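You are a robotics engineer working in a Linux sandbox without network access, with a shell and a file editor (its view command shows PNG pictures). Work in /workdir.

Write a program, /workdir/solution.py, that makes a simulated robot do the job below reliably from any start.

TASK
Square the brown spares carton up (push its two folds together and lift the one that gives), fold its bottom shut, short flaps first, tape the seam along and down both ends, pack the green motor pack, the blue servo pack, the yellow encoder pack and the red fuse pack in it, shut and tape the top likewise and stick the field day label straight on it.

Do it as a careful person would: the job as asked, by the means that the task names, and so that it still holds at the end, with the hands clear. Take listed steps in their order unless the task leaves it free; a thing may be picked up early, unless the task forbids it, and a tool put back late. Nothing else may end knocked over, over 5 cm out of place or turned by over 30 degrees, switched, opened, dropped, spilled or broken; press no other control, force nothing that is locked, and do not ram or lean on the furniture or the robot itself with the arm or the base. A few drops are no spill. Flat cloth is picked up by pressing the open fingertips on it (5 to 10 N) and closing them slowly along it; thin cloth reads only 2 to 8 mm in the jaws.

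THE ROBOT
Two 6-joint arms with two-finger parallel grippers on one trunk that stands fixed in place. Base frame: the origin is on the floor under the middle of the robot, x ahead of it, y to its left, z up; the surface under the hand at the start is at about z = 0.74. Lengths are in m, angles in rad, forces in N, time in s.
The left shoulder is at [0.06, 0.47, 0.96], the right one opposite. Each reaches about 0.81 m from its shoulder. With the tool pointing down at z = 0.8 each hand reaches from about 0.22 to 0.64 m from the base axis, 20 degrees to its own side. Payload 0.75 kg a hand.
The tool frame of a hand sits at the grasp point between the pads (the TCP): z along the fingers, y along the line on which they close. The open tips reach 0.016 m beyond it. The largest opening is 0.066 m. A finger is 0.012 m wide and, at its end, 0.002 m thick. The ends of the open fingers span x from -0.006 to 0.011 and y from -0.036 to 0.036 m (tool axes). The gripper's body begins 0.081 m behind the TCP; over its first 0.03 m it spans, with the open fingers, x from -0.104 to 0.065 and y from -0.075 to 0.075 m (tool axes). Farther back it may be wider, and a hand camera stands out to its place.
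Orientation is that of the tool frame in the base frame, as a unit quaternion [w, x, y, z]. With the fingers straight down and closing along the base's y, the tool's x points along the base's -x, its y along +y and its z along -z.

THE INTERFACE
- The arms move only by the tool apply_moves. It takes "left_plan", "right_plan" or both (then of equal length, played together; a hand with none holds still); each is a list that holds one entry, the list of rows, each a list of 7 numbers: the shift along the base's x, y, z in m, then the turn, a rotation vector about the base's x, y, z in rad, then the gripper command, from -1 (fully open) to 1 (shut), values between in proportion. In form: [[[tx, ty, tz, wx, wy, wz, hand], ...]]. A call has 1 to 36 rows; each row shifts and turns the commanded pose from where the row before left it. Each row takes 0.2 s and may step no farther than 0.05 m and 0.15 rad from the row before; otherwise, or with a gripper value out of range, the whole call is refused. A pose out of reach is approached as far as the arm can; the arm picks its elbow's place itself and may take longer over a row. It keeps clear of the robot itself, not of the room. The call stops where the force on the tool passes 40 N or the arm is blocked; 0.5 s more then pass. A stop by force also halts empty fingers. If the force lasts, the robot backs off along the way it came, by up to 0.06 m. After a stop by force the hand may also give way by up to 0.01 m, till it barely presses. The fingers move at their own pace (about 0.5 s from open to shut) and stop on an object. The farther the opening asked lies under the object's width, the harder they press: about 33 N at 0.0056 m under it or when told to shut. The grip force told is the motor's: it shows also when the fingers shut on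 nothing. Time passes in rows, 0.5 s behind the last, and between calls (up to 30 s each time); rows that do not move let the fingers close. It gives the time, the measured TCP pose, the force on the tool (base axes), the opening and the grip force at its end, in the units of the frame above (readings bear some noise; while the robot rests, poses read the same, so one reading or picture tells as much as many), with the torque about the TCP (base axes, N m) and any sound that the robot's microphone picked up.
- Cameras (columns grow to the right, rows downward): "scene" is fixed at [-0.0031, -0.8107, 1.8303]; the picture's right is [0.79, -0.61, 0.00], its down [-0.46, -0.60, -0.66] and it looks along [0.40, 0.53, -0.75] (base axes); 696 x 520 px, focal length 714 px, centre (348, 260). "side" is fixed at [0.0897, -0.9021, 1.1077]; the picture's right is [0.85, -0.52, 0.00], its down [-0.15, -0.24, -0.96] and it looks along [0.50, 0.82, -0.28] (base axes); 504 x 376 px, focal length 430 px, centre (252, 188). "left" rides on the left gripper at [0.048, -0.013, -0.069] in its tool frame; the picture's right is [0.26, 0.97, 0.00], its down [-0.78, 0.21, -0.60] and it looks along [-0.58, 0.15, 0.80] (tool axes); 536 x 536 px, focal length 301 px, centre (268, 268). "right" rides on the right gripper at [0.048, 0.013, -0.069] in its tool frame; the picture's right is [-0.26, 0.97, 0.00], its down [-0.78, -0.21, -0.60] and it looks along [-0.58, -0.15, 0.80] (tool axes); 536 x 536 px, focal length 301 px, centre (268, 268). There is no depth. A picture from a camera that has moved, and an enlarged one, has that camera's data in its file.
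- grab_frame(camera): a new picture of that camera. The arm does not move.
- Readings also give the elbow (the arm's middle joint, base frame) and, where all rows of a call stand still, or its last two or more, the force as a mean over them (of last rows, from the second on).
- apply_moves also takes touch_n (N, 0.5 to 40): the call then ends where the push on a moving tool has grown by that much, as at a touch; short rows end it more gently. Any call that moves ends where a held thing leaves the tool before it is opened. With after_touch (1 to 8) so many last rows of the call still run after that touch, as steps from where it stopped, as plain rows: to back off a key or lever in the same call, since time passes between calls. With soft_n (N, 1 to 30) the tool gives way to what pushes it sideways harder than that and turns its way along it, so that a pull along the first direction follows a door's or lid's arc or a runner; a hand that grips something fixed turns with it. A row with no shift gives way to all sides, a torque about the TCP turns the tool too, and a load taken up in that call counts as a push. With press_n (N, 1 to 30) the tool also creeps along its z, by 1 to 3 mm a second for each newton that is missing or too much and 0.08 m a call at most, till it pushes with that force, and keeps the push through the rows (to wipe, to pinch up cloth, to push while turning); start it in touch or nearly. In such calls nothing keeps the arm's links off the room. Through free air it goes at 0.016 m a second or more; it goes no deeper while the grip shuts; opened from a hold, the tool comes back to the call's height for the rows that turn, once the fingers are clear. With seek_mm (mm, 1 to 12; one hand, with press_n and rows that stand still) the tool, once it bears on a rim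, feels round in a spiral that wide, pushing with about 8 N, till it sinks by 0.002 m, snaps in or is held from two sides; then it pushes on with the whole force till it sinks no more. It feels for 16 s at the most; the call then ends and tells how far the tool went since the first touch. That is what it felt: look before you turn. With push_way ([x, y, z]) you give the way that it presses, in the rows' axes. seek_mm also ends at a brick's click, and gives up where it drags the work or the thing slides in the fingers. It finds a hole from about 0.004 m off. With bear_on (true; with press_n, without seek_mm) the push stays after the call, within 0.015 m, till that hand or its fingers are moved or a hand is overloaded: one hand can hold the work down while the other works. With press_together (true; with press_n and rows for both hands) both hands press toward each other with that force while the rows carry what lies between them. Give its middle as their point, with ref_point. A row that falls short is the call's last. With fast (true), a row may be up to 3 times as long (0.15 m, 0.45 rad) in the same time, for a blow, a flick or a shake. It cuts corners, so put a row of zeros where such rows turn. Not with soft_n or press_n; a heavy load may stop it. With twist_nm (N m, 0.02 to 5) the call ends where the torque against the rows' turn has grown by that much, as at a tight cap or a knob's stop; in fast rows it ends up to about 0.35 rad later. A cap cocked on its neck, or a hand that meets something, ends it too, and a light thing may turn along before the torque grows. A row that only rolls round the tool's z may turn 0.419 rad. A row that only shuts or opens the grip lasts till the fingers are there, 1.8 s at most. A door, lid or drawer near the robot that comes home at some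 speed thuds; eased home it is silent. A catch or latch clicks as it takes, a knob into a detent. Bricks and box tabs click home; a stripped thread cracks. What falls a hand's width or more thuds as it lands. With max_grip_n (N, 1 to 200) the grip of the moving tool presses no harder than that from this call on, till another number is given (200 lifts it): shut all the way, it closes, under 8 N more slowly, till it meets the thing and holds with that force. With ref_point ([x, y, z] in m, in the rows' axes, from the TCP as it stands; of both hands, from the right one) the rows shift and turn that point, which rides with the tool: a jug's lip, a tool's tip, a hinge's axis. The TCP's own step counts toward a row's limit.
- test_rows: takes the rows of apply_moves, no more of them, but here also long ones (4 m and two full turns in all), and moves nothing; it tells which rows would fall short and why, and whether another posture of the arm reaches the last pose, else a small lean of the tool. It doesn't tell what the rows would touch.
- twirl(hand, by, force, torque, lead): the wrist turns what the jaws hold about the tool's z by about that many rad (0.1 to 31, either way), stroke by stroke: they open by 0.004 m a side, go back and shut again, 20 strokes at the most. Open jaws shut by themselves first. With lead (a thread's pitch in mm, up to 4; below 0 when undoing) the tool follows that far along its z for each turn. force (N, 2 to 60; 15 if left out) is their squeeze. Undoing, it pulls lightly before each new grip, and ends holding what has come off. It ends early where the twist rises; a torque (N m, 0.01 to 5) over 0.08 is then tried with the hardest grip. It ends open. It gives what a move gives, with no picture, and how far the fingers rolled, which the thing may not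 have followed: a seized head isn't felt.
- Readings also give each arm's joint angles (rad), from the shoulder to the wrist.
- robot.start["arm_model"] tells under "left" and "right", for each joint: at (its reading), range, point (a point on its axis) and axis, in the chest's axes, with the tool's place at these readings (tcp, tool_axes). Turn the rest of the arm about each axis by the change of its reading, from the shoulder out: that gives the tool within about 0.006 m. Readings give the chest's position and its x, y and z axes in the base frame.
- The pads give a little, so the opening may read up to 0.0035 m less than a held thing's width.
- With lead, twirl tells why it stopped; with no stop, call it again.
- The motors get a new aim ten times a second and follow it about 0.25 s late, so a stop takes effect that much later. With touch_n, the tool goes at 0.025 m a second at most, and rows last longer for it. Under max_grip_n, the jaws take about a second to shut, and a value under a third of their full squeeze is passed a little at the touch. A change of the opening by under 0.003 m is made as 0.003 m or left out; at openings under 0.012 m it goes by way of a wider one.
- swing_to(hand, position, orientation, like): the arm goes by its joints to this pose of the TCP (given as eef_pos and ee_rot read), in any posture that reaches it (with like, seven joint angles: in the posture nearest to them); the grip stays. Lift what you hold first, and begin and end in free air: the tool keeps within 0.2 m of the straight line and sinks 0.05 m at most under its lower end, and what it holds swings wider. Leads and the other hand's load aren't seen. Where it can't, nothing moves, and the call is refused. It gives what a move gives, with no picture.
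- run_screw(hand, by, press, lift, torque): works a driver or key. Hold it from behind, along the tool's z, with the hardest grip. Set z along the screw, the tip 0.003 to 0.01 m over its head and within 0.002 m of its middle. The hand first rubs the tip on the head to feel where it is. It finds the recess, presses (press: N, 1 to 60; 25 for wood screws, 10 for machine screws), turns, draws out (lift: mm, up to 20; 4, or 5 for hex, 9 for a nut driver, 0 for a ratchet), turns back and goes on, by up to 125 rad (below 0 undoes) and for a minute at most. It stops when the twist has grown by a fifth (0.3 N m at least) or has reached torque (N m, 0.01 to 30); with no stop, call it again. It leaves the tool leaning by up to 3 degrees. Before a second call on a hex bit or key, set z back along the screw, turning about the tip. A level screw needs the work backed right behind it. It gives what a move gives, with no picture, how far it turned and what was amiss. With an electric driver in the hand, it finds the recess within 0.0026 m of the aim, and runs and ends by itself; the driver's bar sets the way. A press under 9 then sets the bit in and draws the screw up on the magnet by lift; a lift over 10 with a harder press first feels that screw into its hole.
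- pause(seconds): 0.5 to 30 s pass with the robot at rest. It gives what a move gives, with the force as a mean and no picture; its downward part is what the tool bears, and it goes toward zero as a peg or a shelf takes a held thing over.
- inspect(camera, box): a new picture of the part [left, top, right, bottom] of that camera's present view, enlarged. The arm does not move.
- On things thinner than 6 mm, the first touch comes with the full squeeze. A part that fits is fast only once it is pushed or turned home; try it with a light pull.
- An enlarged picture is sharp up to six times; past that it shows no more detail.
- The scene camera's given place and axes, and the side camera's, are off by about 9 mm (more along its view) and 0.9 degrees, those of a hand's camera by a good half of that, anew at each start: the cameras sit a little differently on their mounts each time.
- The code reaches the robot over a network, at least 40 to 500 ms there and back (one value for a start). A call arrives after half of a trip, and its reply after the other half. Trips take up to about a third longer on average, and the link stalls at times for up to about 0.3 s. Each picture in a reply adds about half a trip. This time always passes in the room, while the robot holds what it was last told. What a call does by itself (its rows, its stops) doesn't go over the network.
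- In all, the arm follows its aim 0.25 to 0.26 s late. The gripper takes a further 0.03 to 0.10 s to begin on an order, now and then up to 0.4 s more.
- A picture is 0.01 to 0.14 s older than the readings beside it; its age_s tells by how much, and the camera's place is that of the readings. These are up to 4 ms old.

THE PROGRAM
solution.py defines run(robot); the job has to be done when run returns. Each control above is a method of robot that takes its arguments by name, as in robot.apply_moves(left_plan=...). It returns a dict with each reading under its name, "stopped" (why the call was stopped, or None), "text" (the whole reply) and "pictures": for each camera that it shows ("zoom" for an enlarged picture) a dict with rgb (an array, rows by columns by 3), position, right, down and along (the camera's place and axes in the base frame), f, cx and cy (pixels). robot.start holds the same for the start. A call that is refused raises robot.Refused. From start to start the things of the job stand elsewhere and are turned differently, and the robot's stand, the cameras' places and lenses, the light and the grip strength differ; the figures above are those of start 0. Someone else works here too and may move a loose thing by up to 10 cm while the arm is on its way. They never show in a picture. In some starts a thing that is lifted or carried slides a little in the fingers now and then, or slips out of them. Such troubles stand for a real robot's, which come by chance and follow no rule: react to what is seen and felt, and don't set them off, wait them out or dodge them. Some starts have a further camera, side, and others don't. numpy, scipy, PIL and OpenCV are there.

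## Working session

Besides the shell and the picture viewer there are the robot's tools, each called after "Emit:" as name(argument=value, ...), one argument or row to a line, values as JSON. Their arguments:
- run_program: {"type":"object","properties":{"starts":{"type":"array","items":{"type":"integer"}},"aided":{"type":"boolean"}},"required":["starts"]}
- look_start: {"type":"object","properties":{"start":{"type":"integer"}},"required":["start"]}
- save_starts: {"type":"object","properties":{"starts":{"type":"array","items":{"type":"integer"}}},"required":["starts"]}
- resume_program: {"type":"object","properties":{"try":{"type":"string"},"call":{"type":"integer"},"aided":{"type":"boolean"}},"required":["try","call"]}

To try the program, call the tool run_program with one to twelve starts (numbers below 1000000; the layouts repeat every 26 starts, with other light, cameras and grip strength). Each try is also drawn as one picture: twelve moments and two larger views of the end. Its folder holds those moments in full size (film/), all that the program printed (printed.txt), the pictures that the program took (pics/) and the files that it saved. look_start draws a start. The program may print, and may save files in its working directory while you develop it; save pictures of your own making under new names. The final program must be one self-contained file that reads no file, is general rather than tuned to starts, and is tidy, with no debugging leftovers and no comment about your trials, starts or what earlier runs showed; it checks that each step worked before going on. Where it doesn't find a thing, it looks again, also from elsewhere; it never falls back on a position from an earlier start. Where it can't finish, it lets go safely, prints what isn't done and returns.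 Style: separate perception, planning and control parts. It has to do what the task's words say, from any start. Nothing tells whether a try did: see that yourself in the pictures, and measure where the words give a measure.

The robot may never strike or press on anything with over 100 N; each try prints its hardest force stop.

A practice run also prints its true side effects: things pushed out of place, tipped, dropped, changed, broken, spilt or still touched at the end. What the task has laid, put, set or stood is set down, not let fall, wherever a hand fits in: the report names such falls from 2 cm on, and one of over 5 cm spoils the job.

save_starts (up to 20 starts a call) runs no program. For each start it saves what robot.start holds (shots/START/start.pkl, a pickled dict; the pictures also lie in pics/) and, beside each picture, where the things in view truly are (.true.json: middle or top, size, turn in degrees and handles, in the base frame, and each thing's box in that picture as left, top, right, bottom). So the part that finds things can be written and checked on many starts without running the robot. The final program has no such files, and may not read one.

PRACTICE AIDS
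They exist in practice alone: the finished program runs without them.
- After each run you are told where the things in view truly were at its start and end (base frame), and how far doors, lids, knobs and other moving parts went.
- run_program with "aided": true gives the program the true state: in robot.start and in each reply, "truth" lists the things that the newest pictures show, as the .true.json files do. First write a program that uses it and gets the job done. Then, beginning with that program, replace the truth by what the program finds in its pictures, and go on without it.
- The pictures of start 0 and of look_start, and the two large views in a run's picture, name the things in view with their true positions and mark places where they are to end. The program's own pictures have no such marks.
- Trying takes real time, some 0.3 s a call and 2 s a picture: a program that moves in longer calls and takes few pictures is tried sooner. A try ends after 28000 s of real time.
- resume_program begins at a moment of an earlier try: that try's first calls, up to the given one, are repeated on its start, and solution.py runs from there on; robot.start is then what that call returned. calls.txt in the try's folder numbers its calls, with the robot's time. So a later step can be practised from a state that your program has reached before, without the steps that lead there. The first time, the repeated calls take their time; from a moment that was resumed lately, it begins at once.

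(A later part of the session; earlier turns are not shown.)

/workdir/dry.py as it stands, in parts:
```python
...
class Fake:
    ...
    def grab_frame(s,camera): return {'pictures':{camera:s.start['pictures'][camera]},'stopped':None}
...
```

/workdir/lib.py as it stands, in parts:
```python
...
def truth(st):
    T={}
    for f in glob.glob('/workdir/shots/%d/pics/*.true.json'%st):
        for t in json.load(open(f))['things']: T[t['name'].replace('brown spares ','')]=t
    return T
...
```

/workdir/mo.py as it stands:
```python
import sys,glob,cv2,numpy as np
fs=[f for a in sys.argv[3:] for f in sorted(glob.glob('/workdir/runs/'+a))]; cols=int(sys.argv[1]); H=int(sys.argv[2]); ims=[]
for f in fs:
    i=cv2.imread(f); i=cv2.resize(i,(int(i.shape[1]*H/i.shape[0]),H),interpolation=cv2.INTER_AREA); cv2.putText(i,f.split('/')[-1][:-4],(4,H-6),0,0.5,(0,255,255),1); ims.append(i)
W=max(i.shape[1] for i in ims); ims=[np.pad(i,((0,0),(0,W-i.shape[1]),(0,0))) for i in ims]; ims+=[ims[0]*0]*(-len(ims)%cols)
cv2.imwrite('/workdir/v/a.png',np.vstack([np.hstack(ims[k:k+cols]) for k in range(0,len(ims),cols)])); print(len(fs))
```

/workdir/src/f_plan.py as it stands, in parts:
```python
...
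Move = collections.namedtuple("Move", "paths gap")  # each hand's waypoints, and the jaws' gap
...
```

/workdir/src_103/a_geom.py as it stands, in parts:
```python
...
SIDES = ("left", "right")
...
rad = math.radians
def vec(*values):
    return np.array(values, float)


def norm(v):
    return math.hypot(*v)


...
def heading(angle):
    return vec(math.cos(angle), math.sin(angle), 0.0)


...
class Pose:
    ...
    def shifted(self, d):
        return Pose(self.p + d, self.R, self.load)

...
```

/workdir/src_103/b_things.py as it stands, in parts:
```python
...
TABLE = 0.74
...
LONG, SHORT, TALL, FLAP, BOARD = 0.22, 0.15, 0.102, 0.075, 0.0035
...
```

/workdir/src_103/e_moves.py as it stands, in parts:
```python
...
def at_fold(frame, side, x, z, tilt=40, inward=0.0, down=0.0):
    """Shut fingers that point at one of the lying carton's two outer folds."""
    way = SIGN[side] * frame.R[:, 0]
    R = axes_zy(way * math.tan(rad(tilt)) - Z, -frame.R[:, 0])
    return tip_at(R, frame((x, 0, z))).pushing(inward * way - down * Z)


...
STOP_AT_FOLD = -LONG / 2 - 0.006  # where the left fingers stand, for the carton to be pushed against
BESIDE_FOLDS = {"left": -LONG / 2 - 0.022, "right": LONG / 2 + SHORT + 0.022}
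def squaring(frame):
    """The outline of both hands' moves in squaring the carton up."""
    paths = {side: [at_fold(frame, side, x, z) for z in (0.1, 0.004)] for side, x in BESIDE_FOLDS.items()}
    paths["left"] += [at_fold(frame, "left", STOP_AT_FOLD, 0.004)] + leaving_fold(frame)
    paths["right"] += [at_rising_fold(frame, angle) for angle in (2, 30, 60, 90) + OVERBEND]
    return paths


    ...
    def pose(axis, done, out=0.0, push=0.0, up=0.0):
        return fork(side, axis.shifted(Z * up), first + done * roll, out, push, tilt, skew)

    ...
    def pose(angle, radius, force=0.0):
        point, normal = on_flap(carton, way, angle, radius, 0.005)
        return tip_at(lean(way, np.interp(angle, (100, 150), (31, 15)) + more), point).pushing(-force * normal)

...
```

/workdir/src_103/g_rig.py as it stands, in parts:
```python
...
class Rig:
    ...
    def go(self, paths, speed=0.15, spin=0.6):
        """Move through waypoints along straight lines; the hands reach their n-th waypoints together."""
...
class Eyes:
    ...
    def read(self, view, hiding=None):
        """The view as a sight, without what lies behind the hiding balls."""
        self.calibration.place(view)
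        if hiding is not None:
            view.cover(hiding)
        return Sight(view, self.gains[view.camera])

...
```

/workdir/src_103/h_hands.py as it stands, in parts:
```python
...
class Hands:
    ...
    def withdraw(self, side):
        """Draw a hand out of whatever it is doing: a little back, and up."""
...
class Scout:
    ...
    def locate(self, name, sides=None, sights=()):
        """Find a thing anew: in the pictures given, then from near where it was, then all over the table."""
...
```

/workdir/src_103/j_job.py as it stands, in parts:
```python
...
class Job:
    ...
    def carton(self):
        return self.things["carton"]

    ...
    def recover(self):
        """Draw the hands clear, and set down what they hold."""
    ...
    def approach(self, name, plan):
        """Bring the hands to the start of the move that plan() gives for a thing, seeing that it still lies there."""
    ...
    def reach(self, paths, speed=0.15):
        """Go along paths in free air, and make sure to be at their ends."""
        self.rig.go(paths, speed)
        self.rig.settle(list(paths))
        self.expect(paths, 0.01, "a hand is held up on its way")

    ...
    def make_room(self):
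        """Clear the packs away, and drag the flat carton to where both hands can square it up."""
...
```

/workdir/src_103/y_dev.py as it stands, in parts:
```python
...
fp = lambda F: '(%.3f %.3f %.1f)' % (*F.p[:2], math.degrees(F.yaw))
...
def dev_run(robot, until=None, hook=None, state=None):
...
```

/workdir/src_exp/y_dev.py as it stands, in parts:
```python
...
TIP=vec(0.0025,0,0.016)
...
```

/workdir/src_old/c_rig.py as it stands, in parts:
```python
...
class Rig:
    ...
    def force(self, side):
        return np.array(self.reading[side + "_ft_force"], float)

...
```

```bash
cd /workdir && for s in 42 27; do echo == $s; sed -n '/STEP 8/,$p' runs/104_start$s/log.txt | grep -v "grab_\|travel/swing" | sed -E "s/ apply \[[^]]*\]//; s/ +/ /g; s/\[ /[/g; s/([^0-9])0\.([0-9])/\1.\2/g" | cut -c1-170 | head -42; done; ls runs/104_start42/s_* runs/104_start27/s_*
```

```text
== 42
# STEP 8 packing the green pack 655
# find_pack green block(.420 .359 163.1) h.040 .2s 
659 t=1127.2 hand_over/take/reach |l p[.415 .361 .809] e[-1 1 -1] f[0 0 1] g66
660 t=1128.6 stow/hand_over/take |l p[.42 .36 .78] e[-1 1 0] f[-2 1 1] g66
661 t=1130.2 hand_over/take/set_jaws |l p[.42 .359 .779] e[0 0 -1] f[-2 1 0] g41
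662 t=1132.0 stow/hand_over/take |l p[.407 .363 .866] e[-1 0 -3] f[0 0 -5] g41
664 t=1138.7 put/lower/reach |l p[.38 .065 .809] e[0 1 0] f[1 0 -1] g41
665 t=1140.3 hand_over/put/lower |l p[.379 .062 .779] e[-1 2 -1] f[-4 4 1] g41
666 t=1141.2 hand_over/put/lower |l p[.379 .06 .779] e[-1 0 -1] f[0 0 -4] g41
667 t=1142.3 put/lower/set_jaws |l p[.379 .059 .78 ] e[-1 -1 -1] f[0 0 -2] g52
668 t=1144.1 hand_over/put/lower |l p[.381 .073 .866] e[-1 1 -3] f[0 0 -2] g52
# find_pack green block(.379 .060 -97.4) h.040 .2s 
# find_pack green block(.377 .062 82.4) h.040 .2s 
675 t=1154.4 stow/take/reach |r p[.378 .06 .814] e[1 2 4] f[-5 -8 1] g66
676 t=1155.3 take/reach/settle |r p[.377 .057 .802] e[0 -1 -8] f[7 10 -2] g66
677 t=1156.3 take/reach/settle |r p[.376 .058 .81 ] e[0 0 0] f[0 2 -3] g66
678 t=1157.6 pack/stow/take |r p[.377 .064 .789] e[0 2 9] f[-5 -7 1] g66
# TROUBLE the hand doesn't get down to the green pack
# TROUBLE a move of the right arm is out of reach
# TROUBLE a move of the right arm is out of reach
680 t=1160.9 rec/recover/withdraw |r p[.358 .026 .918] e[2 0 -6] f[5 8 0] g66
681 swing {'hand': 'left'} t=1161.9 take_over/take_over/jump |l p[.329 .361 1.06 ] e[-1 1 0] f[0 0 0] g52
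682 swing {'hand': 'right'} t=1162.8 take_over/take_over/jump |r p[.358 .027 .919] e[2 1 -5] f[4 5 1] g66
# find_pack green block(.377 .062 -97.4) h.040 .2s 
686 t=1167.0 stow/take/reach |r p[.378 .061 .814] e[1 2 4] f[-5 -8 1] g66
687 t=1167.9 take/reach/settle |r p[.376 .056 .803] e[0 -2 -6] f[7 10 -1] g66
688 t=1169.0 take/reach/settle |r p[.377 .059 .813] e[0 1 4] f[-3 -4 -1] g66
689 t=1170.3 pack/stow/take |r p[.378 .064 .788] e[1 2 8] f[-5 -8 2] g66
# TROUBLE the hand doesn't get down to the green pack
== 27
# STEP 8 packing the green pack 681
# find_pack green block(.442 .397 169.5) h.040 .2s 
685 t=1160.3 hand_over/take/reach |l p[.437 .399 .81 ] e[-1 1 0] f[0 0 2] g66
686 t=1161.2 take/reach/settle |l p[.44 .398 .81 ] e[2 0 0] f[-3 1 1] g66
687 t=1162.6 stow/hand_over/take |l p[.445 .397 .781] e[3 -1 1] f[-1 1 1] g66
688 t=1164.3 hand_over/take/set_jaws |l p[.446 .396 .781] e[3 -1 0] f[-2 0 4] g42
689 t=1166.0 stow/hand_over/take |l p[.433 .4 .866] e[-1 0 -3] f[0 -1 -5] g42
691 t=1173.2 put/lower/reach |l p[.358 .062 .81 ] e[-2 2 0] f[0 0 0] g42
692 t=1174.2 lower/reach/settle |l p[.36 .06 .808] e[0 -1 -1] f[-4 5 -1] g42
693 t=1175.7 hand_over/put/lower |l p[.362 .055 .782] e[2 -1 2] f[-3 5 5] g42
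694 t=1176.7 hand_over/put/lower |l p[.362 .053 .782] e[3 -3 2] f[0 0 -4] g42
695 t=1177.8 put/lower/set_jaws |l p[.362 .052 .783] e[3 -5 3] f[0 1 -2] g52
696 t=1179.7 hand_over/put/lower |l p[.361 .07 .867] e[-1 2 -2] f[0 0 -2] g52
# find_pack green block(.361 .056 80.4) h.040 .2s 
# find_pack green block(.364 .055 -99.0) h.040 .2s 
703 t=1189.6 stow/take/reach |r p[.363 .053 .812] e[-1 2 2] f[-4 -7 0] g66
704 t=1190.8 take/reach/settle |r p[.364 .047 .802] e[0 -3 -8] f[1 3 -1] g66
705 t=1191.9 take/reach/settle |r p[.362 .053 .812] e[-1 2 2] f[4 6 -2] g66
706 t=1193.2 pack/stow/take |r p[.364 .058 .788] e[0 3 8] f[-4 -6 1] g66
# TROUBLE the hand doesn't get down to the green pack
# TROUBLE a move of the right arm is out of reach
708 t=1198.0 rec/recover/withdraw |r p[.343 .019 1.037] e[-1 -1 2] f[-3 -6 -3] g66
709 swing {'hand': 'left'} t=1198.9 take_over/take_over/jump |l p[.327 .361 1.061] e[-2 1 1] f[0 0 0] g52
710 swing {'hand': 'right'} t=1200.0 take_over/take_over/jump |r p[.342 .018 1.041] e[-1 -2 6] f[-4 -6 -3] g66
# find_pack green block(.365 .055 80.6) h.040 .2s 
714 t=1204.3 stow/take/reach |r p[.364 .051 .815] e[0 0 5] f[-4 -7 0] g66
715 t=1205.3 take/reach/settle |r p[.363 .051 .809] e[-1 0 -1] f[-3 -7 1] g66
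716 t=1206.6 pack/stow/take |r p[.363 .055 .779] e[-1 0 -1] f[-4 -7 1] g66
717 t=1208.4 stow/take/set_jaws |r p[.364 .056 .78 ] e[0 1 0] f[-2 -4 4] g42
718 t=1211.0 pack/stow/take STOP=stopped in row 5 (right hand): the held thing left the tool; the commanded pose is now the measured one |r p[.365 .045 .871] e[2 1 2] f[-
# TROUBLE stopped in row 5 (right hand): the held thing left the tool; the commanded pose is now the measured one
# TROUBLE a move of the right arm is out of reach
720 t=1214.7 rec/recover/withdraw |r p[.346 .01 1.046] e[3 3 11] f[-1 1 -2] g35
721 swing {'hand': 'left'} t=1215.7 take_over/take_over/jump |l p[.328 .361 1.062] e[0 0 1] f[0 0 -1] g52
722 swing {'hand': 'right'} t=1216.7 take_over/take_over/jump |r p[.347 .01 1.045] e[3 4 10] f[2 4 0] g35
724 t=1219.6 begin/travel/set_jaws |r p[.363 .042 .871] e[0 0 1] f[1 1 2] g66
# find_pack green block(.363 .040 81.8) h.040 .3s 
runs/104_start27/s_182_c.png
runs/104_start27/s_210_c.png
runs/104_start27/s_246_c.png
runs/104_start27/s_247_fail.png
runs/104_start27/s_276_c.png
runs/104_start27/s_300_c.png
runs/104_start27/s_335_c.png
runs/104_start27/s_363_c.png
runs/104_start27/s_392_c.png
runs/104_start27/s_457_end.png
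runs/104_start27/s_458_fail.png
runs/104_start27/s_512_fail.png
runs/104_start27/s_601_end.png
runs/104_start27/s_603_end.png
runs/104_start27/s_627_c.png
runs/104_start27/s_652_c.png
runs/104_start27/s_681_c.png
runs/104_start27/s_707_fail.png
runs/104_start27/s_719_fail.png
runs/104_start27/s_726_fail.png
runs/104_start42/s_131_fail.png
runs/104_start42/s_159_fail.png
runs/104_start42/s_221_c.png
runs/104_start42/s_250_c.png
runs/104_start42/s_286_c.png
runs/104_start42/s_315_c.png
runs/104_start42/s_340_c.png
runs/104_start42/s_408_end.png
runs/104_start42/s_409_fail.png
runs/104_start42/s_478_end.png
runs/104_start42/s_479_fail.png
runs/104_start42/s_509_c.png
runs/104_start42/s_573_end.png
runs/104_start42/s_575_end.png
runs/104_start42/s_599_c.png
runs/104_start42/s_625_c.png
runs/104_start42/s_655_c.png
runs/104_start42/s_679_fail.png
runs/104_start42/s_690_fail.png
```

```bash
cd /workdir && python3 mo.py 3 500 "104_start42/s_*_end.png" "104_start27/s_457_end.png" "104_start27/s_601_end.png" | tail -1; sed -n '/STEP 5/,/STEP 6/p' runs/104_start42/log.txt | grep -E "^#|run_tape|roll" | sed -E "s/ apply \[[^]]*\]//; s/ +/ /g; s/\[ /[/g; s/([^0-9])0\.([0-9])/\1.\2/g" | grep -v "travel\|settle" | cut -c1-190 | head -75
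```

```text
6
# STEP 5 taping its bottom 315
# find_gun (.539 -.535 -5.2) up1 z[.1 1. 0. ] .3s 
# find_carton carton(.441 -.140 34.8) inv [90. 90. 52. 54.] .1s TRUE in [.441, -.139, .911] y-55.0 tNone bb=52 bw=92 fb=52 ft=0 lb=93 lt=0 lw=87 rb=93 rw=87
363 grab_ {'camera': 'left'} t=600.5 run_tape/sight_gun/view
364 grab_ {'camera': 'scene'} t=600.5 run_tape/sight_gun/view
# find_held_gun (.528 -.245 -33.7) up0 z[.5 -.7 .5] .2s 
366 t=605.1 attempt/tape/run_tape |l p[.41 -.096 .988] e[-4 -1 3] f[-1 2 1] g66
367 t=606.9 attempt/tape/run_tape |l p[.407 -.095 .934] e[-7 1 -1] f[1 -1 18] g66
368 t=609.5 tape/run_tape/reach |r p[.513 -.221 1.066] e[2 2 9] f[0 0 -2] g22
370 t=611.8 g/meet/roll |r p[.505 -.211 1.054] e[3 -2 -3] f[4 -3 -2] g22
# met carton(.439 -.138 34.8) inv [90. 90. 70. 70.] [4.4 -3.1 -1.5]
371 t=619.0 tape/run_tape/roll |r p[.441 -.124 1.101] e[2 -6 -12] f[-1 -4 4] g22 || heard: rip, rip, rip
372 t=620.7 attempt/tape/run_tape |l p[.407 -.088 .963] e[-1 -1 -2] f[2 -4 -2] g66
373 t=622.1 tape/run_tape/set_jaws |l p[.408 -.088 .964] e[0 0 0] f[2 -3 -2] g0
374 t=625.2 attempt/tape/run_tape |l p[.454 -.053 .933] e[1 2 0] f[1 -1 16] g0
375 t=632.2 tape/run_tape/roll |r p[.308 .071 1.047] e[0 0 -8] f[0 -8 0] g22 || heard: rip, rip, rip, rip, rip
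376 t=636.5 tape/run_tape/roll |r p[.282 .107 1.027] e[0 0 5] f[0 4 -4] g22
378 t=638.6 g/meet/roll |r p[.289 .1 1.02 ] e[3 -2 -2] f[-2 14 -3] g22
379 t=639.7 g/meet/roll |r p[.308 .087 1.021] e[18 -9 -1] f[1 11 -3] g22
380 t=641.6 g/meet/roll |r p[.319 .068 1.022] e[15 -8 0] f[0 9 -2] g22
# met carton(.470 -.182 34.8) inv [90. 90. 70. 70.] [.5 9.4 -2.3]
381 t=648.1 tape/run_tape/roll |r p[.375 -.015 1.062] e[15 -9 24] f[2 5 6] g23 || heard: rip, rip, rip
382 t=649.9 tape/run_tape/roll |r p[.388 -.033 1.069] e[17 -13 25] f[1 5 8] g24 || heard: rip
383 t=651.6 tape/run_tape/roll |r p[.403 -.053 1.073] e[21 -16 27] f[1 5 10] g25
384 t=656.0 tape/run_tape/roll |r p[.35 .014 1.06 ] e[4 -1 16] f[0 -5 0] g25
385 t=658.3 attempt/tape/run_tape |l p[.453 -.055 1.013] e[0 0 -6] f[0 -2 -2] g0
386 t=662.9 tape/run_tape/roll |r p[.527 -.244 1.168] e[1 0 7] f[-1 0 -3] g22 || heard: snap
# find_carton carton(.440 -.141 35.7) inv [90. 90. 90. 90.] .1s TRUE in [.44, -.14, .911] y-55.0 tNone bb=90 bt=0 bw=92 fb=90 lb=93 lt=0 lw=87 rb=93 rw=87
# TROUBLE the tape doesn't run all along the seam and down both ends
# find_gun (.539 -.534 10.3) up1 z[-.2 1. 0. ] .3s 
436 grab_ {'camera': 'left'} t=736.4 run_tape/sight_gun/view
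437 grab_ {'camera': 'scene'} t=736.4 run_tape/sight_gun/view
# find_held_gun (.532 -.244 -41.1) up0 z[.5 -.7 .5] .3s 
439 t=740.7 attempt/tape/run_tape |l p[.41 -.099 .987] e[-2 -1 2] f[1 -1 2] g66
440 t=742.5 attempt/tape/run_tape |l p[.407 -.098 .935] e[-5 0 0] f[2 -2 21] g66
441 t=745.3 tape/run_tape/reach |r p[.509 -.225 1.063] e[2 3 8] f[0 0 -2] g22
443 t=747.7 g/meet/roll |r p[.501 -.217 1.054] e[4 -4 -2] f[6 -3 -3] g22
# met carton(.441 -.143 35.7) inv [90. 90. 70. 70.] [5.5 -2.6 -2.8]
444 t=755.0 tape/run_tape/roll |r p[.436 -.133 1.1 ] e[1 -6 -12] f[-2 -4 1] g22 || heard: rip, rip, rip
445 t=756.8 attempt/tape/run_tape |l p[.406 -.092 .965] e[0 -2 0] f[2 -3 -4] g66
446 t=758.2 tape/run_tape/set_jaws |l p[.406 -.091 .965] e[-1 -2 1] f[1 -2 -2] g0
447 t=761.3 attempt/tape/run_tape |l p[.454 -.058 .934] e[1 2 0] f[-1 0 16] g0
448 t=768.3 tape/run_tape/roll |r p[.3 .06 1.048] e[-1 0 -6] f[1 -8 0] g22 || heard: rip, rip, rip, rip, rip
449 t=772.6 tape/run_tape/roll |r p[.274 .095 1.031] e[-1 -1 9] f[0 1 -3] g22
451 t=774.8 g/meet/roll |r p[.284 .087 1.016] e[5 -3 -6] f[-1 14 -4] g22 || heard: rip
452 t=775.9 g/meet/roll |r p[.281 .084 1.018] e[-4 1 -3] f[-4 14 -2] g22
# met carton(.447 -.151 35.7) inv [90. 90. 70. 70.] [-4.1 13.8 -1.7]
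453 t=781.9 tape/run_tape/roll |r p[.326 .022 1.052] e[-4 1 15] f[-3 9 2] g22 || heard: snap
454 t=784.4 tape/run_tape/roll |r p[.315 .041 1.051] e[0 1 8] f[-1 -6 -5] g22
455 t=786.8 attempt/tape/run_tape |l p[.455 -.059 1.014] e[2 1 -5] f[1 -1 -3] g0
456 t=791.3 tape/run_tape/roll |r p[.504 -.216 1.164] e[5 0 4] f[5 4 -2] g22
# find_carton carton(.447 -.145 37.4) inv [90. 90. 90. 90.] .1s TRUE in [.446, -.144, .911] y-53.0 tNone bb=90 bw=92 fb=90 ft=0 lb=93 lt=0 lw=87 rb=93 rw=87
# TROUBLE the tape doesn't run all along the seam and down both ends
# find_gun (.530 -.532 10.7) up1 z[-.2 1. 0. ] .3s 
# find_carton carton(.433 -.141 35.1) inv [90. 90. 46. -28.] .4s TRUE in [.434, -.14, .911] y-55.0 tNone bb=90 bw=92 fb=90 ft=0 lb=93 lt=0 lw=87 rb=93 rw=87
531 grab_ {'camera': 'left'} t=903.8 run_tape/sight_gun/view
532 grab_ {'camera': 'scene'} t=903.8 run_tape/sight_gun/view
# find_held_gun (.519 -.252 -47.0) up0 z[.5 -.7 .5] .2s 
534 t=907.9 attempt/tape/run_tape |l p[.404 -.099 .988] e[-2 -1 3] f[1 -1 2] g66
535 t=909.6 attempt/tape/run_tape |l p[.4 -.097 .935] e[-5 0 0] f[1 -1 19] g66
536 t=912.2 tape/run_tape/reach |r p[.504 -.223 1.068] e[1 1 8] f[0 0 -2] g22
538 t=914.5 g/meet/roll |r p[.496 -.214 1.059] e[4 -4 -1] f[2 -6 -5] g22
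# met carton(.434 -.143 35.1) inv [90. 90. 70. 70.] [2.5 -6.4 -4.7]
539 t=921.6 tape/run_tape/roll |r p[.432 -.125 1.102] e[1 -3 -15] f[-1 -4 0] g22 || heard: rip, rip, rip
540 t=923.4 attempt/tape/run_tape |l p[.399 -.091 .964] e[-1 -2 -1] f[1 -4 -1] g66
541 t=924.7 tape/run_tape/set_jaws |l p[.398 -.092 .965] e[-2 -3 0] f[2 -3 -2] g0
542 t=927.9 attempt/tape/run_tape |l p[.448 -.059 .933] e[1 2 -1] f[3 -2 16] g0 || heard: rip
543 t=934.8 tape/run_tape/roll |r p[.297 .066 1.051] e[-1 0 -7] f[0 -8 0] g22 || heard: rip, rip, rip, rip
544 t=939.2 tape/run_tape/roll |r p[.272 .103 1.032] e[0 0 9] f[0 -1 -3] g22
546 t=941.4 g/meet/roll |r p[.283 .093 1.018] e[7 -5 -5] f[-2 13 -4] g22 || heard: rip
547 t=942.7 g/meet/roll |r p[.28 .088 1.022] e[-4 1 -1] f[-3 15 -2] g22
# met carton(.442 -.155 35.1) inv [90. 90. 70. 70.] [-3.1 14.8 -2.4]
548 t=948.7 tape/run_tape/roll |r p[.325 .025 1.054] e[-4 3 12] f[-3 10 1] g23 || heard: snap, rip, snap
549 t=951.2 tape/run_tape/roll |r p[.314 .043 1.055] e[0 0 8] f[-1 -6 -5] g22
550 t=953.6 attempt/tape/run_tape |l p[.447 -.061 1.013] e[0 0 -6] f[0 -1 -3] g0
```

View /workdir/v/a.png

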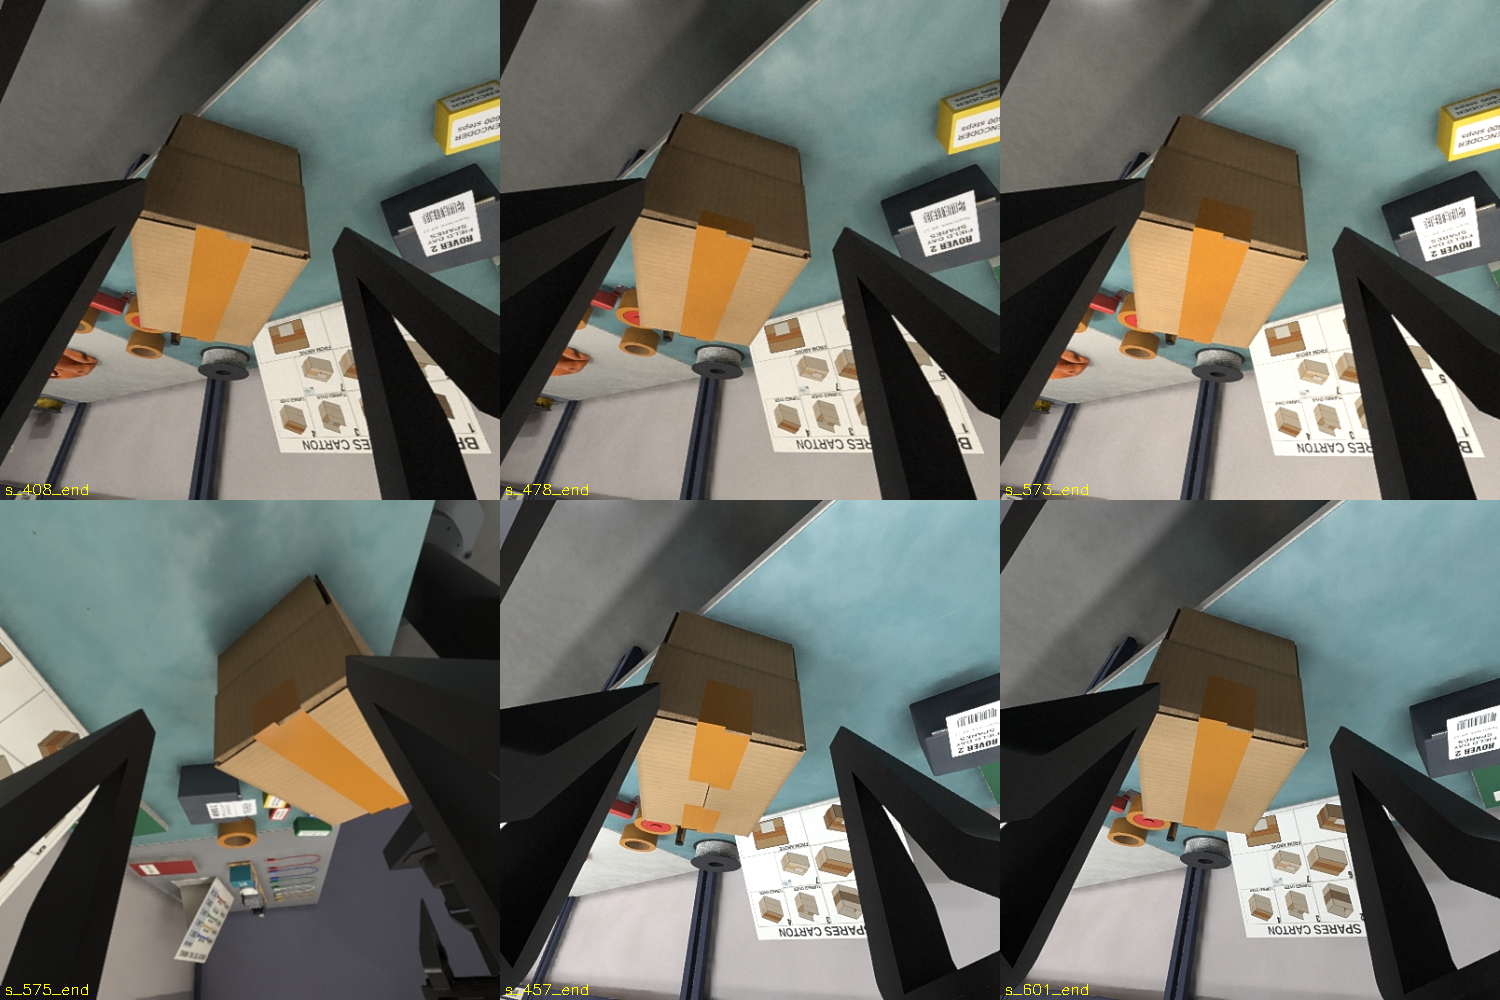

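```bash
cd /workdir && cat > t62.py <<'E'
import re,glob,sys
for d in sorted(glob.glob('runs/09[5-9]_*')+glob.glob('runs/10[0-4]_*')):
    try: L=open(d+'/log.txt').read().split('\n')
    except: continue
    rec=None
    for l in L:
        if 'find_held_gun' in l: rec=[]; 
        if rec is None: continue
        m=re.search(r'\|r p\[([^\]]*)\] e\[([^\]]*)\] f\[([^\]]*)\]',l)
        if m and ('roll' in l or 'run_tape/settle' in l):
            e=list(map(int,m.group(2).split())); f=list(map(int,m.group(3).split()))
            a=round(-0.57*e[0]+0.82*e[1]); rec.append(('m' if 'meet' in l else 's' if 'settle' in l else 'r')+'%d,%d'%(a,e[2])+('!' if 'snap' in l else '')+('(%d)'%l.count('rip') if 'rip' in l else ''))
        if 'TROUBLE' in l or 'STEP' in l:
            if rec: print(d[5:].replace('start',''),'BAD' if 'tape doesn' in l else 'tr ' if 'TROU' in l else 'ok ',' '.join(rec))
            rec=None
E
python3 t62.py | cut -c1-170
```

```text
095_11 ok  m-6,0 r-6,-11(3) r-1,-6(5) r-1,8 s0,1 m-4,-8(1) m1,-7 r0,6!(1) r0,3
095_12 ok  m-7,-2 m-1,-1 r-6,-10(3) r0,-3(5) r0,10 s-1,-2 m-3,-8(1) m1,-8 r-1,5!(1) r-1,7
095_12 ok  m-6,-2 r-4,-9(3) r-2,-3(5) r0,9 s-1,2 m-1,-3(1) m1,0 m4,1 r-1,6!(1) r-1,2
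095_15 ok  m-4,0 r-3,-8(3) r-1,-4(5) r1,7 s0,0 m-3,-6(1) m1,-5 r0,7!(1) r0,6
102_18 BAD m-2,-1 m-3,-2 r-5,-9(3) r-1,-5(5) r-1,9 s0,0 m-2,-5(1) m-1,-2 m3,2 r-2,6! r-2,4
102_19 ok  m-4,-1 r-6,-13(3) r1,-8(5) r-1,9 s0,-1 m-2,-7(1) m0,-7 r-1,9!(1) r-1,5
102_20 ok  m-7,0 m-2,-1 m-4,0 r-5,-8(3) r-2,-3(5) r-2,9 s2,0 m-2,-7(1) m1,-7 r0,8!(2) r1,7
102_21 ok  m-7,-2 r-7,-8(3) r-2,-5(5) r0,7(1) s0,0 m0,-7(1) r0,6!(1) r-1,4
102_22 ok  m-4,-2 r-8,-10(3) r-1,-6(5) r-1,8 s-1,1 m1,-7(1) r-1,8!(2) r-3,4
102_22 tr  m-4,-4 r-5,-8(3) r0,-5(5) r0,9 s0,-3 m-4,-9(1) m1,-8 r0,7!(1) r0,4
102_22 ok  m1,-1 m-1,-1 m-2,-2 r-4,-8(3) r0,-4(4) r-1,9 s2,1 m-8,-9(1) m-1,-7 m1,-7(1) r-1,8!(1) r-1,5
102_23 ok  m-6,-2 r-7,-8(3) r-1,-5(5) r1,9 s0,1 m1,-9(1) r1,7!(1) r-2,5
102_24 BAD m-2,-2 m-4,-1 r-6,-9(3) r0,-5(5) r0,8 s0,1 m0,-5(1) r-1,7 r-1,6!
102_24 ok  m0,0 m-3,1 r-5,-8(3) r-1,-4(5) r-1,8 s-1,1 m1,-8(1) r-2,8!(2) r-1,6
102_24 ok  m-2,0 r-5,-6(3) r-1,-6(5) r-1,9 s-1,0 m-6,-6(1) m-1,-6 m2,-6 r-1,6!(3) r0,5
102_25 ok  m-7,-1 m-2,-1 r-6,-8(3) r0,-2(5) r-1,10 s1,-1 m-1,-7(1) r-1,8!(1) r-1,7
102_34 ok  m-1,4 m-1,4 m-2,3 r-4,-5(3) r-1,-3(4) r-2,7 s0,2 m-3,-6(1) m3,-6 r0,7!(1) r0,5
104_27 BAD m-8,0 m-1,-1 r-3,-17(4) r4,-15!(3) r-1,9 s-1,1 m-13,-7 m3,-2 r3,2!(1) r-1,8 r0,6
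104_27 tr  m-7,0 m-1,0 r-5,-9(3) r0,-4(5) r1,9 s0,2 m-3,-8(1) m1,-8 r8,3!(2) r2,8 r0,8
104_27 ok  m-5,-3 r-5,-15(1) r-1,-6(5) r1,8 s1,1 m-8,-4(1) m3,0 r4,4!(1) r0,7 r0,6
104_42 BAD m-3,-3 r-6,-12(3) r0,-8(5) r0,5 s1,4 m-3,-2 m-18,-1 m-15,0 r-16,24(3) r-20,25(1) r-25,27 r-3,16 r-1,7!
104_42 BAD m-6,-2 r-5,-12(3) r1,-6(5) r0,9 s-1,-1 m-5,-6(1) m3,-3 r3,15! r1,8 r-3,4
104_42 ok  m-6,-1 r-3,-15(3) r1,-7(4) r0,9 s0,1 m-8,-5(1) m3,-1 r5,12!(1) r0,8 r-1,5
104_49 ok  m-6,-2 r-6,-9(2) r-2,-4(5) r-1,7 s-1,2 m-1,-6(1) m0,-6 r3,6!(1) r0,7 r-1,6
104_49 ok  m-7,-1 r-1,-8(3) r-2,-4(5) r-1,9 s0,-2 m-3,-9(1) m1,-6 r4,4!(2) r0,8 r-3,5
```

```bash
cd /workdir && grep "^#" runs/104_start45/log.txt | sed -n '/STEP 1/,$p' | grep -v find_pack | cut -c1-120 | head -24; grep -n "make_room |" runs/104_start45/log.txt | sed -E "s/ apply \[[^]]*\]//; s/ +/ /g; s/\[ /[/g; s/([^0-9])0\.([0-9])/\1.\2/g" | cut -c1-170 | head -9; for s in 29 44; do echo == $s; grep "raise_walls" runs/104_start$s/log.txt | sed -E "s/ apply \[[^]]*\]//; s/ +/ /g; s/\[ /[/g; s/([^0-9])0\.([0-9])/\1.\2/g; s/ t=.*raise_walls//" | awk '/push/{n++} n>=7 && k++<9' | cut -c1-170; done
```

```text
# STEP 1 making room 48
# find_sleeve  sleeve(0.454 -0.101 -97.9) 2 0.2s TRUE in [0.41, -0.098, 0.818] y-98.0 tNone bb=0 bt=0 bw=178 fb=0 ft=0 l
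# find_sleeve  sleeve(0.450 -0.108 -98.0) 2 0.2s TRUE in [0.406, -0.103, 0.818] y-98.0 tNone bb=0 bt=0 bw=178 fb=0 ft=0 
# find_sleeve  sleeve(0.455 -0.102 -98.0) 2 0.1s TRUE in [0.411, -0.098, 0.818] y-98.0 tNone bb=0 bt=0 bw=178 fb=0 ft=0 
# find_sleeve  sleeve(0.447 -0.107 -98.3) 3 0.2s TRUE in [0.405, -0.102, 0.818] y-98.0 tNone bb=0 bt=0 bw=178 fb=0 ft=0 
# find_sleeve  sleeve(0.456 -0.102 -98.0) 2 0.2s TRUE in [0.413, -0.097, 0.818] y-98.0 tNone bb=0 bt=0 bw=178 fb=0 ft=0 
# find_sleeve  sleeve(0.452 -0.105 -98.2) 3 0.2s TRUE in [0.408, -0.1, 0.818] y-98.0 tNone bb=0 bt=0 bw=178 fb=0 ft=0 lb
# find_sleeve  sleeve(0.451 -0.107 -98.4) 3 0.1s TRUE in [0.407, -0.101, 0.818] y-98.0 tNone bb=0 bt=0 bw=178 fb=0 ft=0 
# find_sleeve  sleeve(0.453 -0.098 -98.4) 2 0.2s TRUE in [0.409, -0.094, 0.818] y-98.0 tNone bb=0 bt=0 bw=178 fb=0 ft=0 
# TROUBLE the flat carton doesn't get to its place
# find_sleeve  sleeve(0.450 -0.106 -97.9) 2 0.2s TRUE in [0.406, -0.101, 0.818] y-98.0 tNone bb=0 bt=0 bw=178 fb=0 ft=0 
# find_sleeve  sleeve(0.454 -0.105 -97.9) 3 0.2s TRUE in [0.409, -0.1, 0.818] y-98.0 tNone bb=0 bt=0 bw=178 fb=0 ft=0 lb
# find_sleeve  sleeve(0.450 -0.106 -98.6) 3 0.2s TRUE in [0.407, -0.101, 0.818] y-98.0 tNone bb=0 bt=0 bw=178 fb=0 ft=0 
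# find_sleeve  sleeve(0.455 -0.104 -98.4) 3 0.2s TRUE in [0.411, -0.099, 0.818] y-98.0 tNone bb=0 bt=0 bw=178 fb=0 ft=0 
# find_sleeve  sleeve(0.450 -0.106 -98.4) 3 0.2s TRUE in [0.407, -0.101, 0.818] y-98.0 tNone bb=0 bt=0 bw=178 fb=0 ft=0 
# find_sleeve  sleeve(0.454 -0.104 -98.3) 2 0.2s TRUE in [0.41, -0.099, 0.818] y-98.0 tNone bb=0 bt=0 bw=178 fb=0 ft=0 l
# find_sleeve  sleeve(0.450 -0.107 -98.3) 2 0.1s TRUE in [0.406, -0.101, 0.818] y-98.0 tNone bb=0 bt=0 bw=178 fb=0 ft=0 
# find_sleeve  sleeve(0.452 -0.103 -98.3) 2 0.2s TRUE in [0.409, -0.098, 0.818] y-98.0 tNone bb=0 bt=0 bw=178 fb=0 ft=0 
# TROUBLE the flat carton doesn't get to its place
# find_sleeve  sleeve(0.450 -0.107 -98.0) 2 0.1s TRUE in [0.406, -0.102, 0.818] y-98.0 tNone bb=0 bt=0 bw=178 fb=0 ft=0 
# find_sleeve  sleeve(0.453 -0.101 -97.9) 2 0.1s TRUE in [0.409, -0.096, 0.818] y-98.0 tNone bb=0 bt=0 bw=178 fb=0 ft=0 
# find_sleeve  sleeve(0.415 -0.100 -97.0) 17 0.2s TRUE in [0.407, -0.1, 0.818] y-97.0 tNone bb=0 bt=0 bw=178 fb=0 ft=0 l
# find_sleeve  sleeve(0.487 -0.104 -96.3) 2 0.2s TRUE in [0.441, -0.101, 0.818] y-96.0 tNone bb=0 bt=0 bw=178 fb=0 ft=0 
# find_sleeve  sleeve(0.448 -0.109 -97.4) 2 0.2s TRUE in [0.404, -0.104, 0.818] y-97.0 tNone bb=0 bt=0 bw=178 fb=0 ft=0 
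101:88 t=143.8 dev_run/attempt/make_room |l p[.451 -.017 .778] e[-2 -2 1] f[1 0 1] g31 |r p[.594 -.334 .779] e[0 0 1] f[1 1 1] g30
102:89 t=146.7 dev_run/attempt/make_room |l p[.467 -.008 .771] e[14 6 6] f[0 5 4] g30 |r p[.527 -.355 .764] e[-4 -2 -1] f[6 1 6] g30
103:90 t=148.5 dev_run/attempt/make_room |l p[.452 -.016 .852] e[-2 -2 -3] f[1 -2 -2] g31 |r p[.531 -.352 .853] e[0 1 -2] f[0 1 -2] g30
115:101 t=160.9 dev_run/attempt/make_room |r p[.444 -.172 .779] e[0 3 2] f[1 0 2] g30
116:102 t=163.1 dev_run/attempt/make_room |r p[.439 -.179 .768] e[-2 1 3] f[6 5 9] g30
117:103 t=164.9 dev_run/attempt/make_room |r p[.441 -.177 .853] e[1 2 -2] f[0 0 -2] g30
127:112 t=173.7 dev_run/attempt/make_room |r p[.439 -.18 .779] e[-1 1 2] f[2 0 1] g30
128:113 t=175.9 dev_run/attempt/make_room |r p[.441 -.177 .767] e[0 3 2] f[-6 -6 12] g30
129:114 t=177.9 dev_run/attempt/make_room |r p[.441 -.181 .855] e[1 -2 0] f[-1 -1 -3] g30
== 29
243/push |l p[.412 -.033 .755] e[11 7 0] f[-4 16 1] g0 |r p[.431 -.421 .765] e[-11 12 3] f[1 -15 1] g0
244/push |l p[.413 -.031 .754] e[11 8 0] f[2 5 8] g0 |r p[.434 -.397 .836] e[-6 15 3] f[3 -6 -1] g0
245/push |l p[.412 -.032 .754] e[11 7 0] f[-1 5 10] g0 |r p[.428 -.276 .91 ] e[2 4 1] f[-3 -2 0] g0
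246 |r p[.426 -.279 .907] e[0 1 -1] f[0 -2 18] g0
247 |l p[.388 .102 .891] e[1 -2 -4] f[3 -2 -2] g0
248 |r p[.424 -.19 .867] e[8 -14 1] f[-5 -12 18] g0
249 pause {'seconds': 8}/pause |l p[.387 .103 .891] e[0 -1 -3] f[2 -2 -2] g0 |r p[.424 -.189 .866] e[9 -12 0] f[-4 -10 17] g0
250 |r p[.428 -.286 .989] e[2 -1 0] f[1 0 -3] g0
== 44
185/push |l p[.456 .07 .751] e[5 7 0] f[0 11 -1] g0 |r p[.369 -.311 .769] e[2 14 10] f[-2 -10 -2] g0
186/push |l p[.458 .069 .751] e[7 7 0] f[6 4 3] g0 |r p[.373 -.293 .836] e[1 11 5] f[-2 -6 -2] g0
187/push |l p[.457 .069 .75 ] e[7 7 -1] f[4 0 10] g0 |r p[.401 -.172 .909] e[1 3 2] f[-4 -4 0] g0
188 |r p[.394 -.179 .893] e[-5 -4 -12] f[0 -1 3] g0
189 |l p[.48 .204 .889] e[-1 1 -2] f[0 0 -2] g0
190 |r p[.413 -.075 .85 ] e[-8 -2 -14] f[-4 -2 1] g0
191 pause {'seconds': 8}/pause |l p[.481 .204 .892] e[0 1 1] f[2 -1 -2] g0 |r p[.414 -.073 .85 ] e[-7 -1 -14] f[-1 -2 0] g0
192 |r p[.399 -.181 .984] e[0 -2 -2] f[1 0 -3] g0
213 |l p[.482 .199 .771] e[2 2 4] f[-3 2 2] g0 |r p[.359 -.22 .767] e[1 0 0] f[-1 -1 2] g0
```

```bash
cd /workdir && sed -n 120,170p src/y_dev.py; cat exp/q7.py | head -30; cat > exp/q8.py <<'E'
def trial(job,tap,above,force,tilt):
    rig=job.rig; job.scout.locate('carton'); job.make_room()
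    def arf(frame, angle, inward=0.0, down=0.0, outside=0.0, above=0.0):
        x, z = vec(LONG / 2 + outside, 0.002 + above) + SHORT * heading(rad(angle))[:2]
        return at_fold(frame, "right", x, z, tilt, inward, down)
    def wall():
        tap.grab_frame(camera='scene'); return tap.truth['carton left wall']['now']
    def push(forces, speed):
        rig.go({"left": [at_fold(left, "left", STOP_AT_FOLD, 0, inward=force / 3, down=3) for force in forces.values()],
                "right": [arf(right, rise, force, above=above) for rise, force in forces.items()]}, speed)
        a=rig['right']; return 'e%s f%.0f'%((1000*frame.R.T@(a.pose.p-a.aim.p)).round(),norm(a.force[:2]))
    job.approach("carton", lambda: Move(squaring(job.carton.frame), 0))
    frame, angle = job.carton.frame, 2
    rig.go({side: at_fold(frame, side, x, 0.015, 40 if side=='left' else tilt) for side, x in BESIDE_FOLDS.items()})
    rig.go({side: at_fold(frame, side, x, 0, 40 if side=='left' else tilt, down=2) for side, x in BESIDE_FOLDS.items()}, 0.03)
    left, right = (frame.shifted(Z * (rig[side].pose(TIP)[2] - TABLE)) for side in SIDES); z0=rig['right'].pose.p[2]
    rig.go({"left": at_fold(left, "left", BESIDE_FOLDS["left"], 0.004)})
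    job.reach({"left": at_fold(left, "left", STOP_AT_FOLD, 0.004), "right": arf(right, angle, outside=0.015, above=above)}, 0.05)
    rig.go({"left": at_fold(left, "left", STOP_AT_FOLD, 0, down=3)}, 0.03)
    h=rig['right'].pose.p[2]-z0; w0=wall()
    a=push({2.01:3,2:force},0.04); w1=wall()
    b=push({8:force},0.02); w2=wall()
    push({2:6,2.01:0},0.04)
    print('above',above,'F',force,'tilt',tilt,'h %.1f'%(1000*h),fp(frame),'wall',w0,a,w1,b,w2,flush=True)
    for s in SIDES: job.hands.withdraw(s)
def hook(job,tap):
    for c in TRIALS:
        try: trial(job,tap,*c)
        except Trouble as e: print('trouble',e); job.recover()
    raise SystemExit
TRIALS=[(-0.004,26,40),(-0.002,18,15),(-0.002,26,40),(-0.004,26,15),(0,26,40),(-0.002,18,60)]
def run(robot):
    try: dev_run(robot, hook=hook, state='104_start31:146')
    except SystemExit: pass
E
./mk.sh exp/q8.py
```

```text
def dev_run(robot, until=None, hook=None, state=None):
    tap = Tap(robot); first = 0
    if isinstance(state, dict): state = state[int(os.getcwd().split('start')[-1])]
    if state:
        fn, = glob.glob('/workdir/runs/%s_start*/state_*_%s.pkl' % tuple(state.split(':'))) if '_' not in state else glob.glob('/workdir/runs/%s/state_*_%s.pkl' % tuple(state.split(':')))
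        first, job, tap.cams, tap.n, truth, last = loads(open(fn, 'rb').read(), tap); tap.truth = {**truth, **tap.truth}; tap.last = last
        if not hasattr(job.planner.world, 'packed'): job.planner.world.packed = job.packed; first = first - (first > 4) - (first > 13)
    else:
        tap.cams = {c: {k: v for k, v in p.items() if k != 'rgb'} for c, p in robot.start['pictures'].items()}; job = Job(tap)
    tap.job = job; _G['TAP'] = tap

    def logged(name):
        f = _G[name]
        def wrapped(sights, *a):
            if 'pack' in name: tap.say('levels', a[1:])  if a[1:] else None
            t0 = time.process_time(); r = f(sights, *a)
            tap.say(name, a[0] if a and isinstance(a[0], str) else '', describe(r) if not isinstance(r, Pose) else (r.p, np.degrees(to_rotvec(r.R))), '%.1fs' % (time.process_time() - t0),
                    ('TRUE' + true_carton(tap)) if 'carton' in name or 'sleeve' in name else '')
            if len(sights) < (20 if 'gun' in name else 8): open('f_%03d_%s.pkl' % (tap.n, name), 'wb').write(dumps(([(s.view, job.eyes.gains[s.view.camera]) for s in sights], a, r)))
            return r
        _G[name] = wrapped
    for name in [n for n in _G if n.startswith('find_')]: logged(name)
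    init = Trouble.__init__
    def trouble(self, *a):
        Exception.__init__(self, *a)
        if 'choose' not in [f.name for f in traceback.extract_stack()[-2:]]: tap.say('TROUBLE', *a)
    Trouble.__init__ = trouble
    now = [first]
    def dump():
        last = {k: v for k, v in tap.last.items() if k in ('time_s',)}
        open('state_%02d_%d.pkl' % (now[0], tap.n), 'wb').write(dumps((now[0], job, tap.cams, tap.n, tap.truth, last)))
    approach = Job.approach
    def dumping(self, *a):
        if not glob.glob('state_*_%d.pkl' % tap.n): dump()
        return approach(self, *a)
    Job.approach = dumping
    if hook and hook(job, tap): return job
    for i, (words, step) in enumerate(job.steps()):
        if i < first: continue
        now[0] = i
        for f in glob.glob('state_*_%d.pkl' % tap.n): os.remove(f)
        dump()
        if i == until: print('until', tap.n, tap.last['time_s']); return job
        tap.say('STEP', i, words, tap.n)
        if not job.attempt(words, step): print('FAILED at', i, tap.n); return job
    print('done', tap.n, tap.last['time_s'])
    return job
def hook(job,tap):
    f=Job.roll
    def roll(self,run,speed,spin=0.6):
        if run!='cut': return f(self,run,speed,spin)
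        arm=self.rig['right']; grip=self.in_hand[1].grip
        poses=along([arm.aim]+taping(self.carton,grip,[run]),0.012,0.12)
        for k,p in enumerate(poses):
            self.rig.go({'right':p},speed,spin)
            snap(tap,'k%02d'%k,'right')
            gunstate(job,tap)
            C=self.carton.frame.inv()
            tap.say('roller',(C(arm.pose(grip.inv()(GUN_ROLLER)))*1000).round(),'aim',(C(arm.aim(grip.inv()(GUN_ROLLER)))*1000).round(),C.R@arm.force,true_carton(tap))
    Job.roll=roll
    job.run_tape(); job.return_gun()
    s=job.scout.look_at_end('left'); cv2.imwrite('s_%03d_end.png'%tap.n,s.view.rgb[...,::-1])
    return True
def run(robot):
    dev_run(robot, hook=hook, state='102_start24:363')
```

Emit:
resume_program(
  try="104_start31",
  call=146,
  aided=true,
)

```text
start 31: the program ran to its end; ended at 569 s after 183 calls; force stops 1, the hardest at 40 N; side effects: none; picture: runs/105_start31/film.png
truly, at the start (base frame, m): brown spares carton middle [0.435, -0.276, 0.742], turned -90.0 degrees; green motor pack middle [0.366, -0.109, 0.76], turned -2.0 degrees; brown spares carton inside top [0.39, -0.276, 0.818], turned -90.0 degrees; blue servo pack middle [0.394, -0.002, 0.757], turned 76.0 degrees; yellow encoder pack middle [0.46, 0.115, 0.759], turned 63.0 degrees; red fuse pack middle [0.351, 0.148, 0.752], turned 47.0 degrees; field day label middle [0.635, -0.144, 0.815], turned -86.0 degrees; brown spares carton left bottom flap middle [0.35, -0.241, 0.748], turned to 0.0 degrees (shut 90.0, open 0.0); brown spares carton front bottom flap middle [0.346, -0.276, 0.742], turned to 0.0 degrees (shut 90.0, open 0.0); brown spares carton left wall middle [0.435, -0.241, 0.748], turned to 2.0 degrees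 (shut 90.0, open 0.0); brown spares carton back bottom flap middle [0.346, -0.426, 0.751], turned to 0.0 degrees (shut 90.0, open 0.0); brown spares carton back wall middle [0.434, -0.426, 0.751], turned to 178.0 degrees (shut 90.0, open 0.0); brown spares carton right bottom flap middle [0.35, -0.461, 0.744], turned to -0.0 degrees (shut 90.0, open 0.0); brown spares carton left top flap middle [0.52, -0.241, 0.748], turned to 0.0 degrees (shut 90.0, open 0.0); brown spares carton front top flap middle [0.523, -0.276, 0.742], turned to 0.0 degrees (shut 90.0, open 0.0); brown spares carton right wall middle [0.434, -0.461, 0.744], turned to 2.0 degrees (shut 90.0, open 0.0)
truly, at the end (base frame, m): brown spares carton middle [0.419, -0.118, 0.742], turned -101.0 degrees; green motor pack middle [0.54, 0.346, 0.76], turned -15.0 degrees; brown spares carton inside top [0.376, -0.11, 0.818], turned -101.0 degrees; blue servo pack middle [0.4, 0.363, 0.757], turned 162.0 degrees; yellow encoder pack middle [0.477, 0.44, 0.759], turned 176.0 degrees; red fuse pack middle [0.362, 0.259, 0.752], turned 145.0 degrees; field day label middle [0.635, -0.144, 0.815], turned -86.0 degrees; brown spares carton right wall middle [0.383, -0.3, 0.744], turned to 2.0 degrees (shut 90.0, open 0.0); brown spares carton right top flap middle [0.467, -0.316, 0.745], turned to 0.3 degrees (shut 90.0, open 0.0); brown spares carton back wall middle [0.39, -0.265, 0.751], turned to 178.0 degrees (shut 90.0, open 0.0); brown spares carton right bottom flap middle [0.3, -0.283, 0.744], turned to 0.0 degrees (shut 90.0, open 0.0); brown spares carton left wall middle [0.426, -0.084, 0.748], turned to 2.0 degrees (shut 90.0, open 0.0); brown spares carton back top flap middle [0.477, -0.283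, 0.751], turned to 0.1 degrees (shut 90.0, open 0.0); brown spares carton back bottom flap middle [0.303, -0.248, 0.751], turned to 0.1 degrees (shut 90.0, open 0.0); brown spares carton left top flap middle [0.509, -0.1, 0.748], turned to 0.1 degrees (shut 90.0, open 0.0); brown spares carton left bottom flap middle [0.343, -0.067, 0.748], turned to 0.1 degrees (shut 90.0, open 0.0)
truly, parts that move: brown spares carton left bottom flap turns from 90 (shut) to 0 (open) degrees: 0 at the start, 0 to 0.1 on the way, 0.1 at the end; brown spares carton front bottom flap turns from 90 (shut) to 0 (open) degrees: 0 at the start, 0 to 0.1 on the way, 0 at the end; brown spares carton left wall turns from 90 (shut) to 0 (open) degrees: 2 at the start, 2 to 11 on the way, 2 at the end; brown spares carton back bottom flap turns from 90 (shut) to 0 (open) degrees: 0 at the start, 0 to 0.1 on the way, 0.1 at the end; brown spares carton back wall turns from 90 (shut) to 0 (open) degrees: 178 at the start, 169 to 178 on the way, 178 at the end; brown spares carton right bottom flap turns from 90 (shut) to 0 (open) degrees: -0 at the start, -0 to -0 on the way, 0 at the end; brown spares carton left top flap turns from 90 (shut) to 0 (open) degrees: 0 at the start, 0 to 0.1 on the way, 0.1 at the end; brown spares carton front top flap turns from 90 (shut) to 0 (open) degrees: 0 at the start, 0 to 0.1 on the way, 0.1 at the end
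above -0.004 F 26 tilt 40 h 4.1 (0.404 -0.186 -90.1) wall 2.0 e[-23. -13.   4.] f17 2.0 e[-23. -14.   4.] f18 2.0
above -0.002 F 18 tilt 15 h 5.3 (0.411 -0.154 -94.9) wall 2.0 e[-12.  -1.   3.] f12 2.0 e[-12.  -1.   2.] f11 2.0
above -0.002 F 26 tilt 40 h 5.9 (0.413 -0.144 -96.5) wall 2.0 e[-20. -14.   7.] f16 4.1 e[-22. -13.   9.] f16 11.0
above -0.004 F 26 tilt 15 h 1.7 (0.417 -0.110 -101.0) wall 2.0 e[-18.   1.   5.] f15 2.0 e[-18.   3.   4.] f15 2.0
above 0 F 26 tilt 40 h 7.2 (0.426 -0.098 -102.7) wall 2.0 e[-40. -15.  15.] f1 2.0 e[-38. -20.  13.] f1 2.0
trouble stopped in row 3 (right hand): the force on the tool passed its limit at 40 N (the readings are from after the stop); the commanded pose is now the measured one
```

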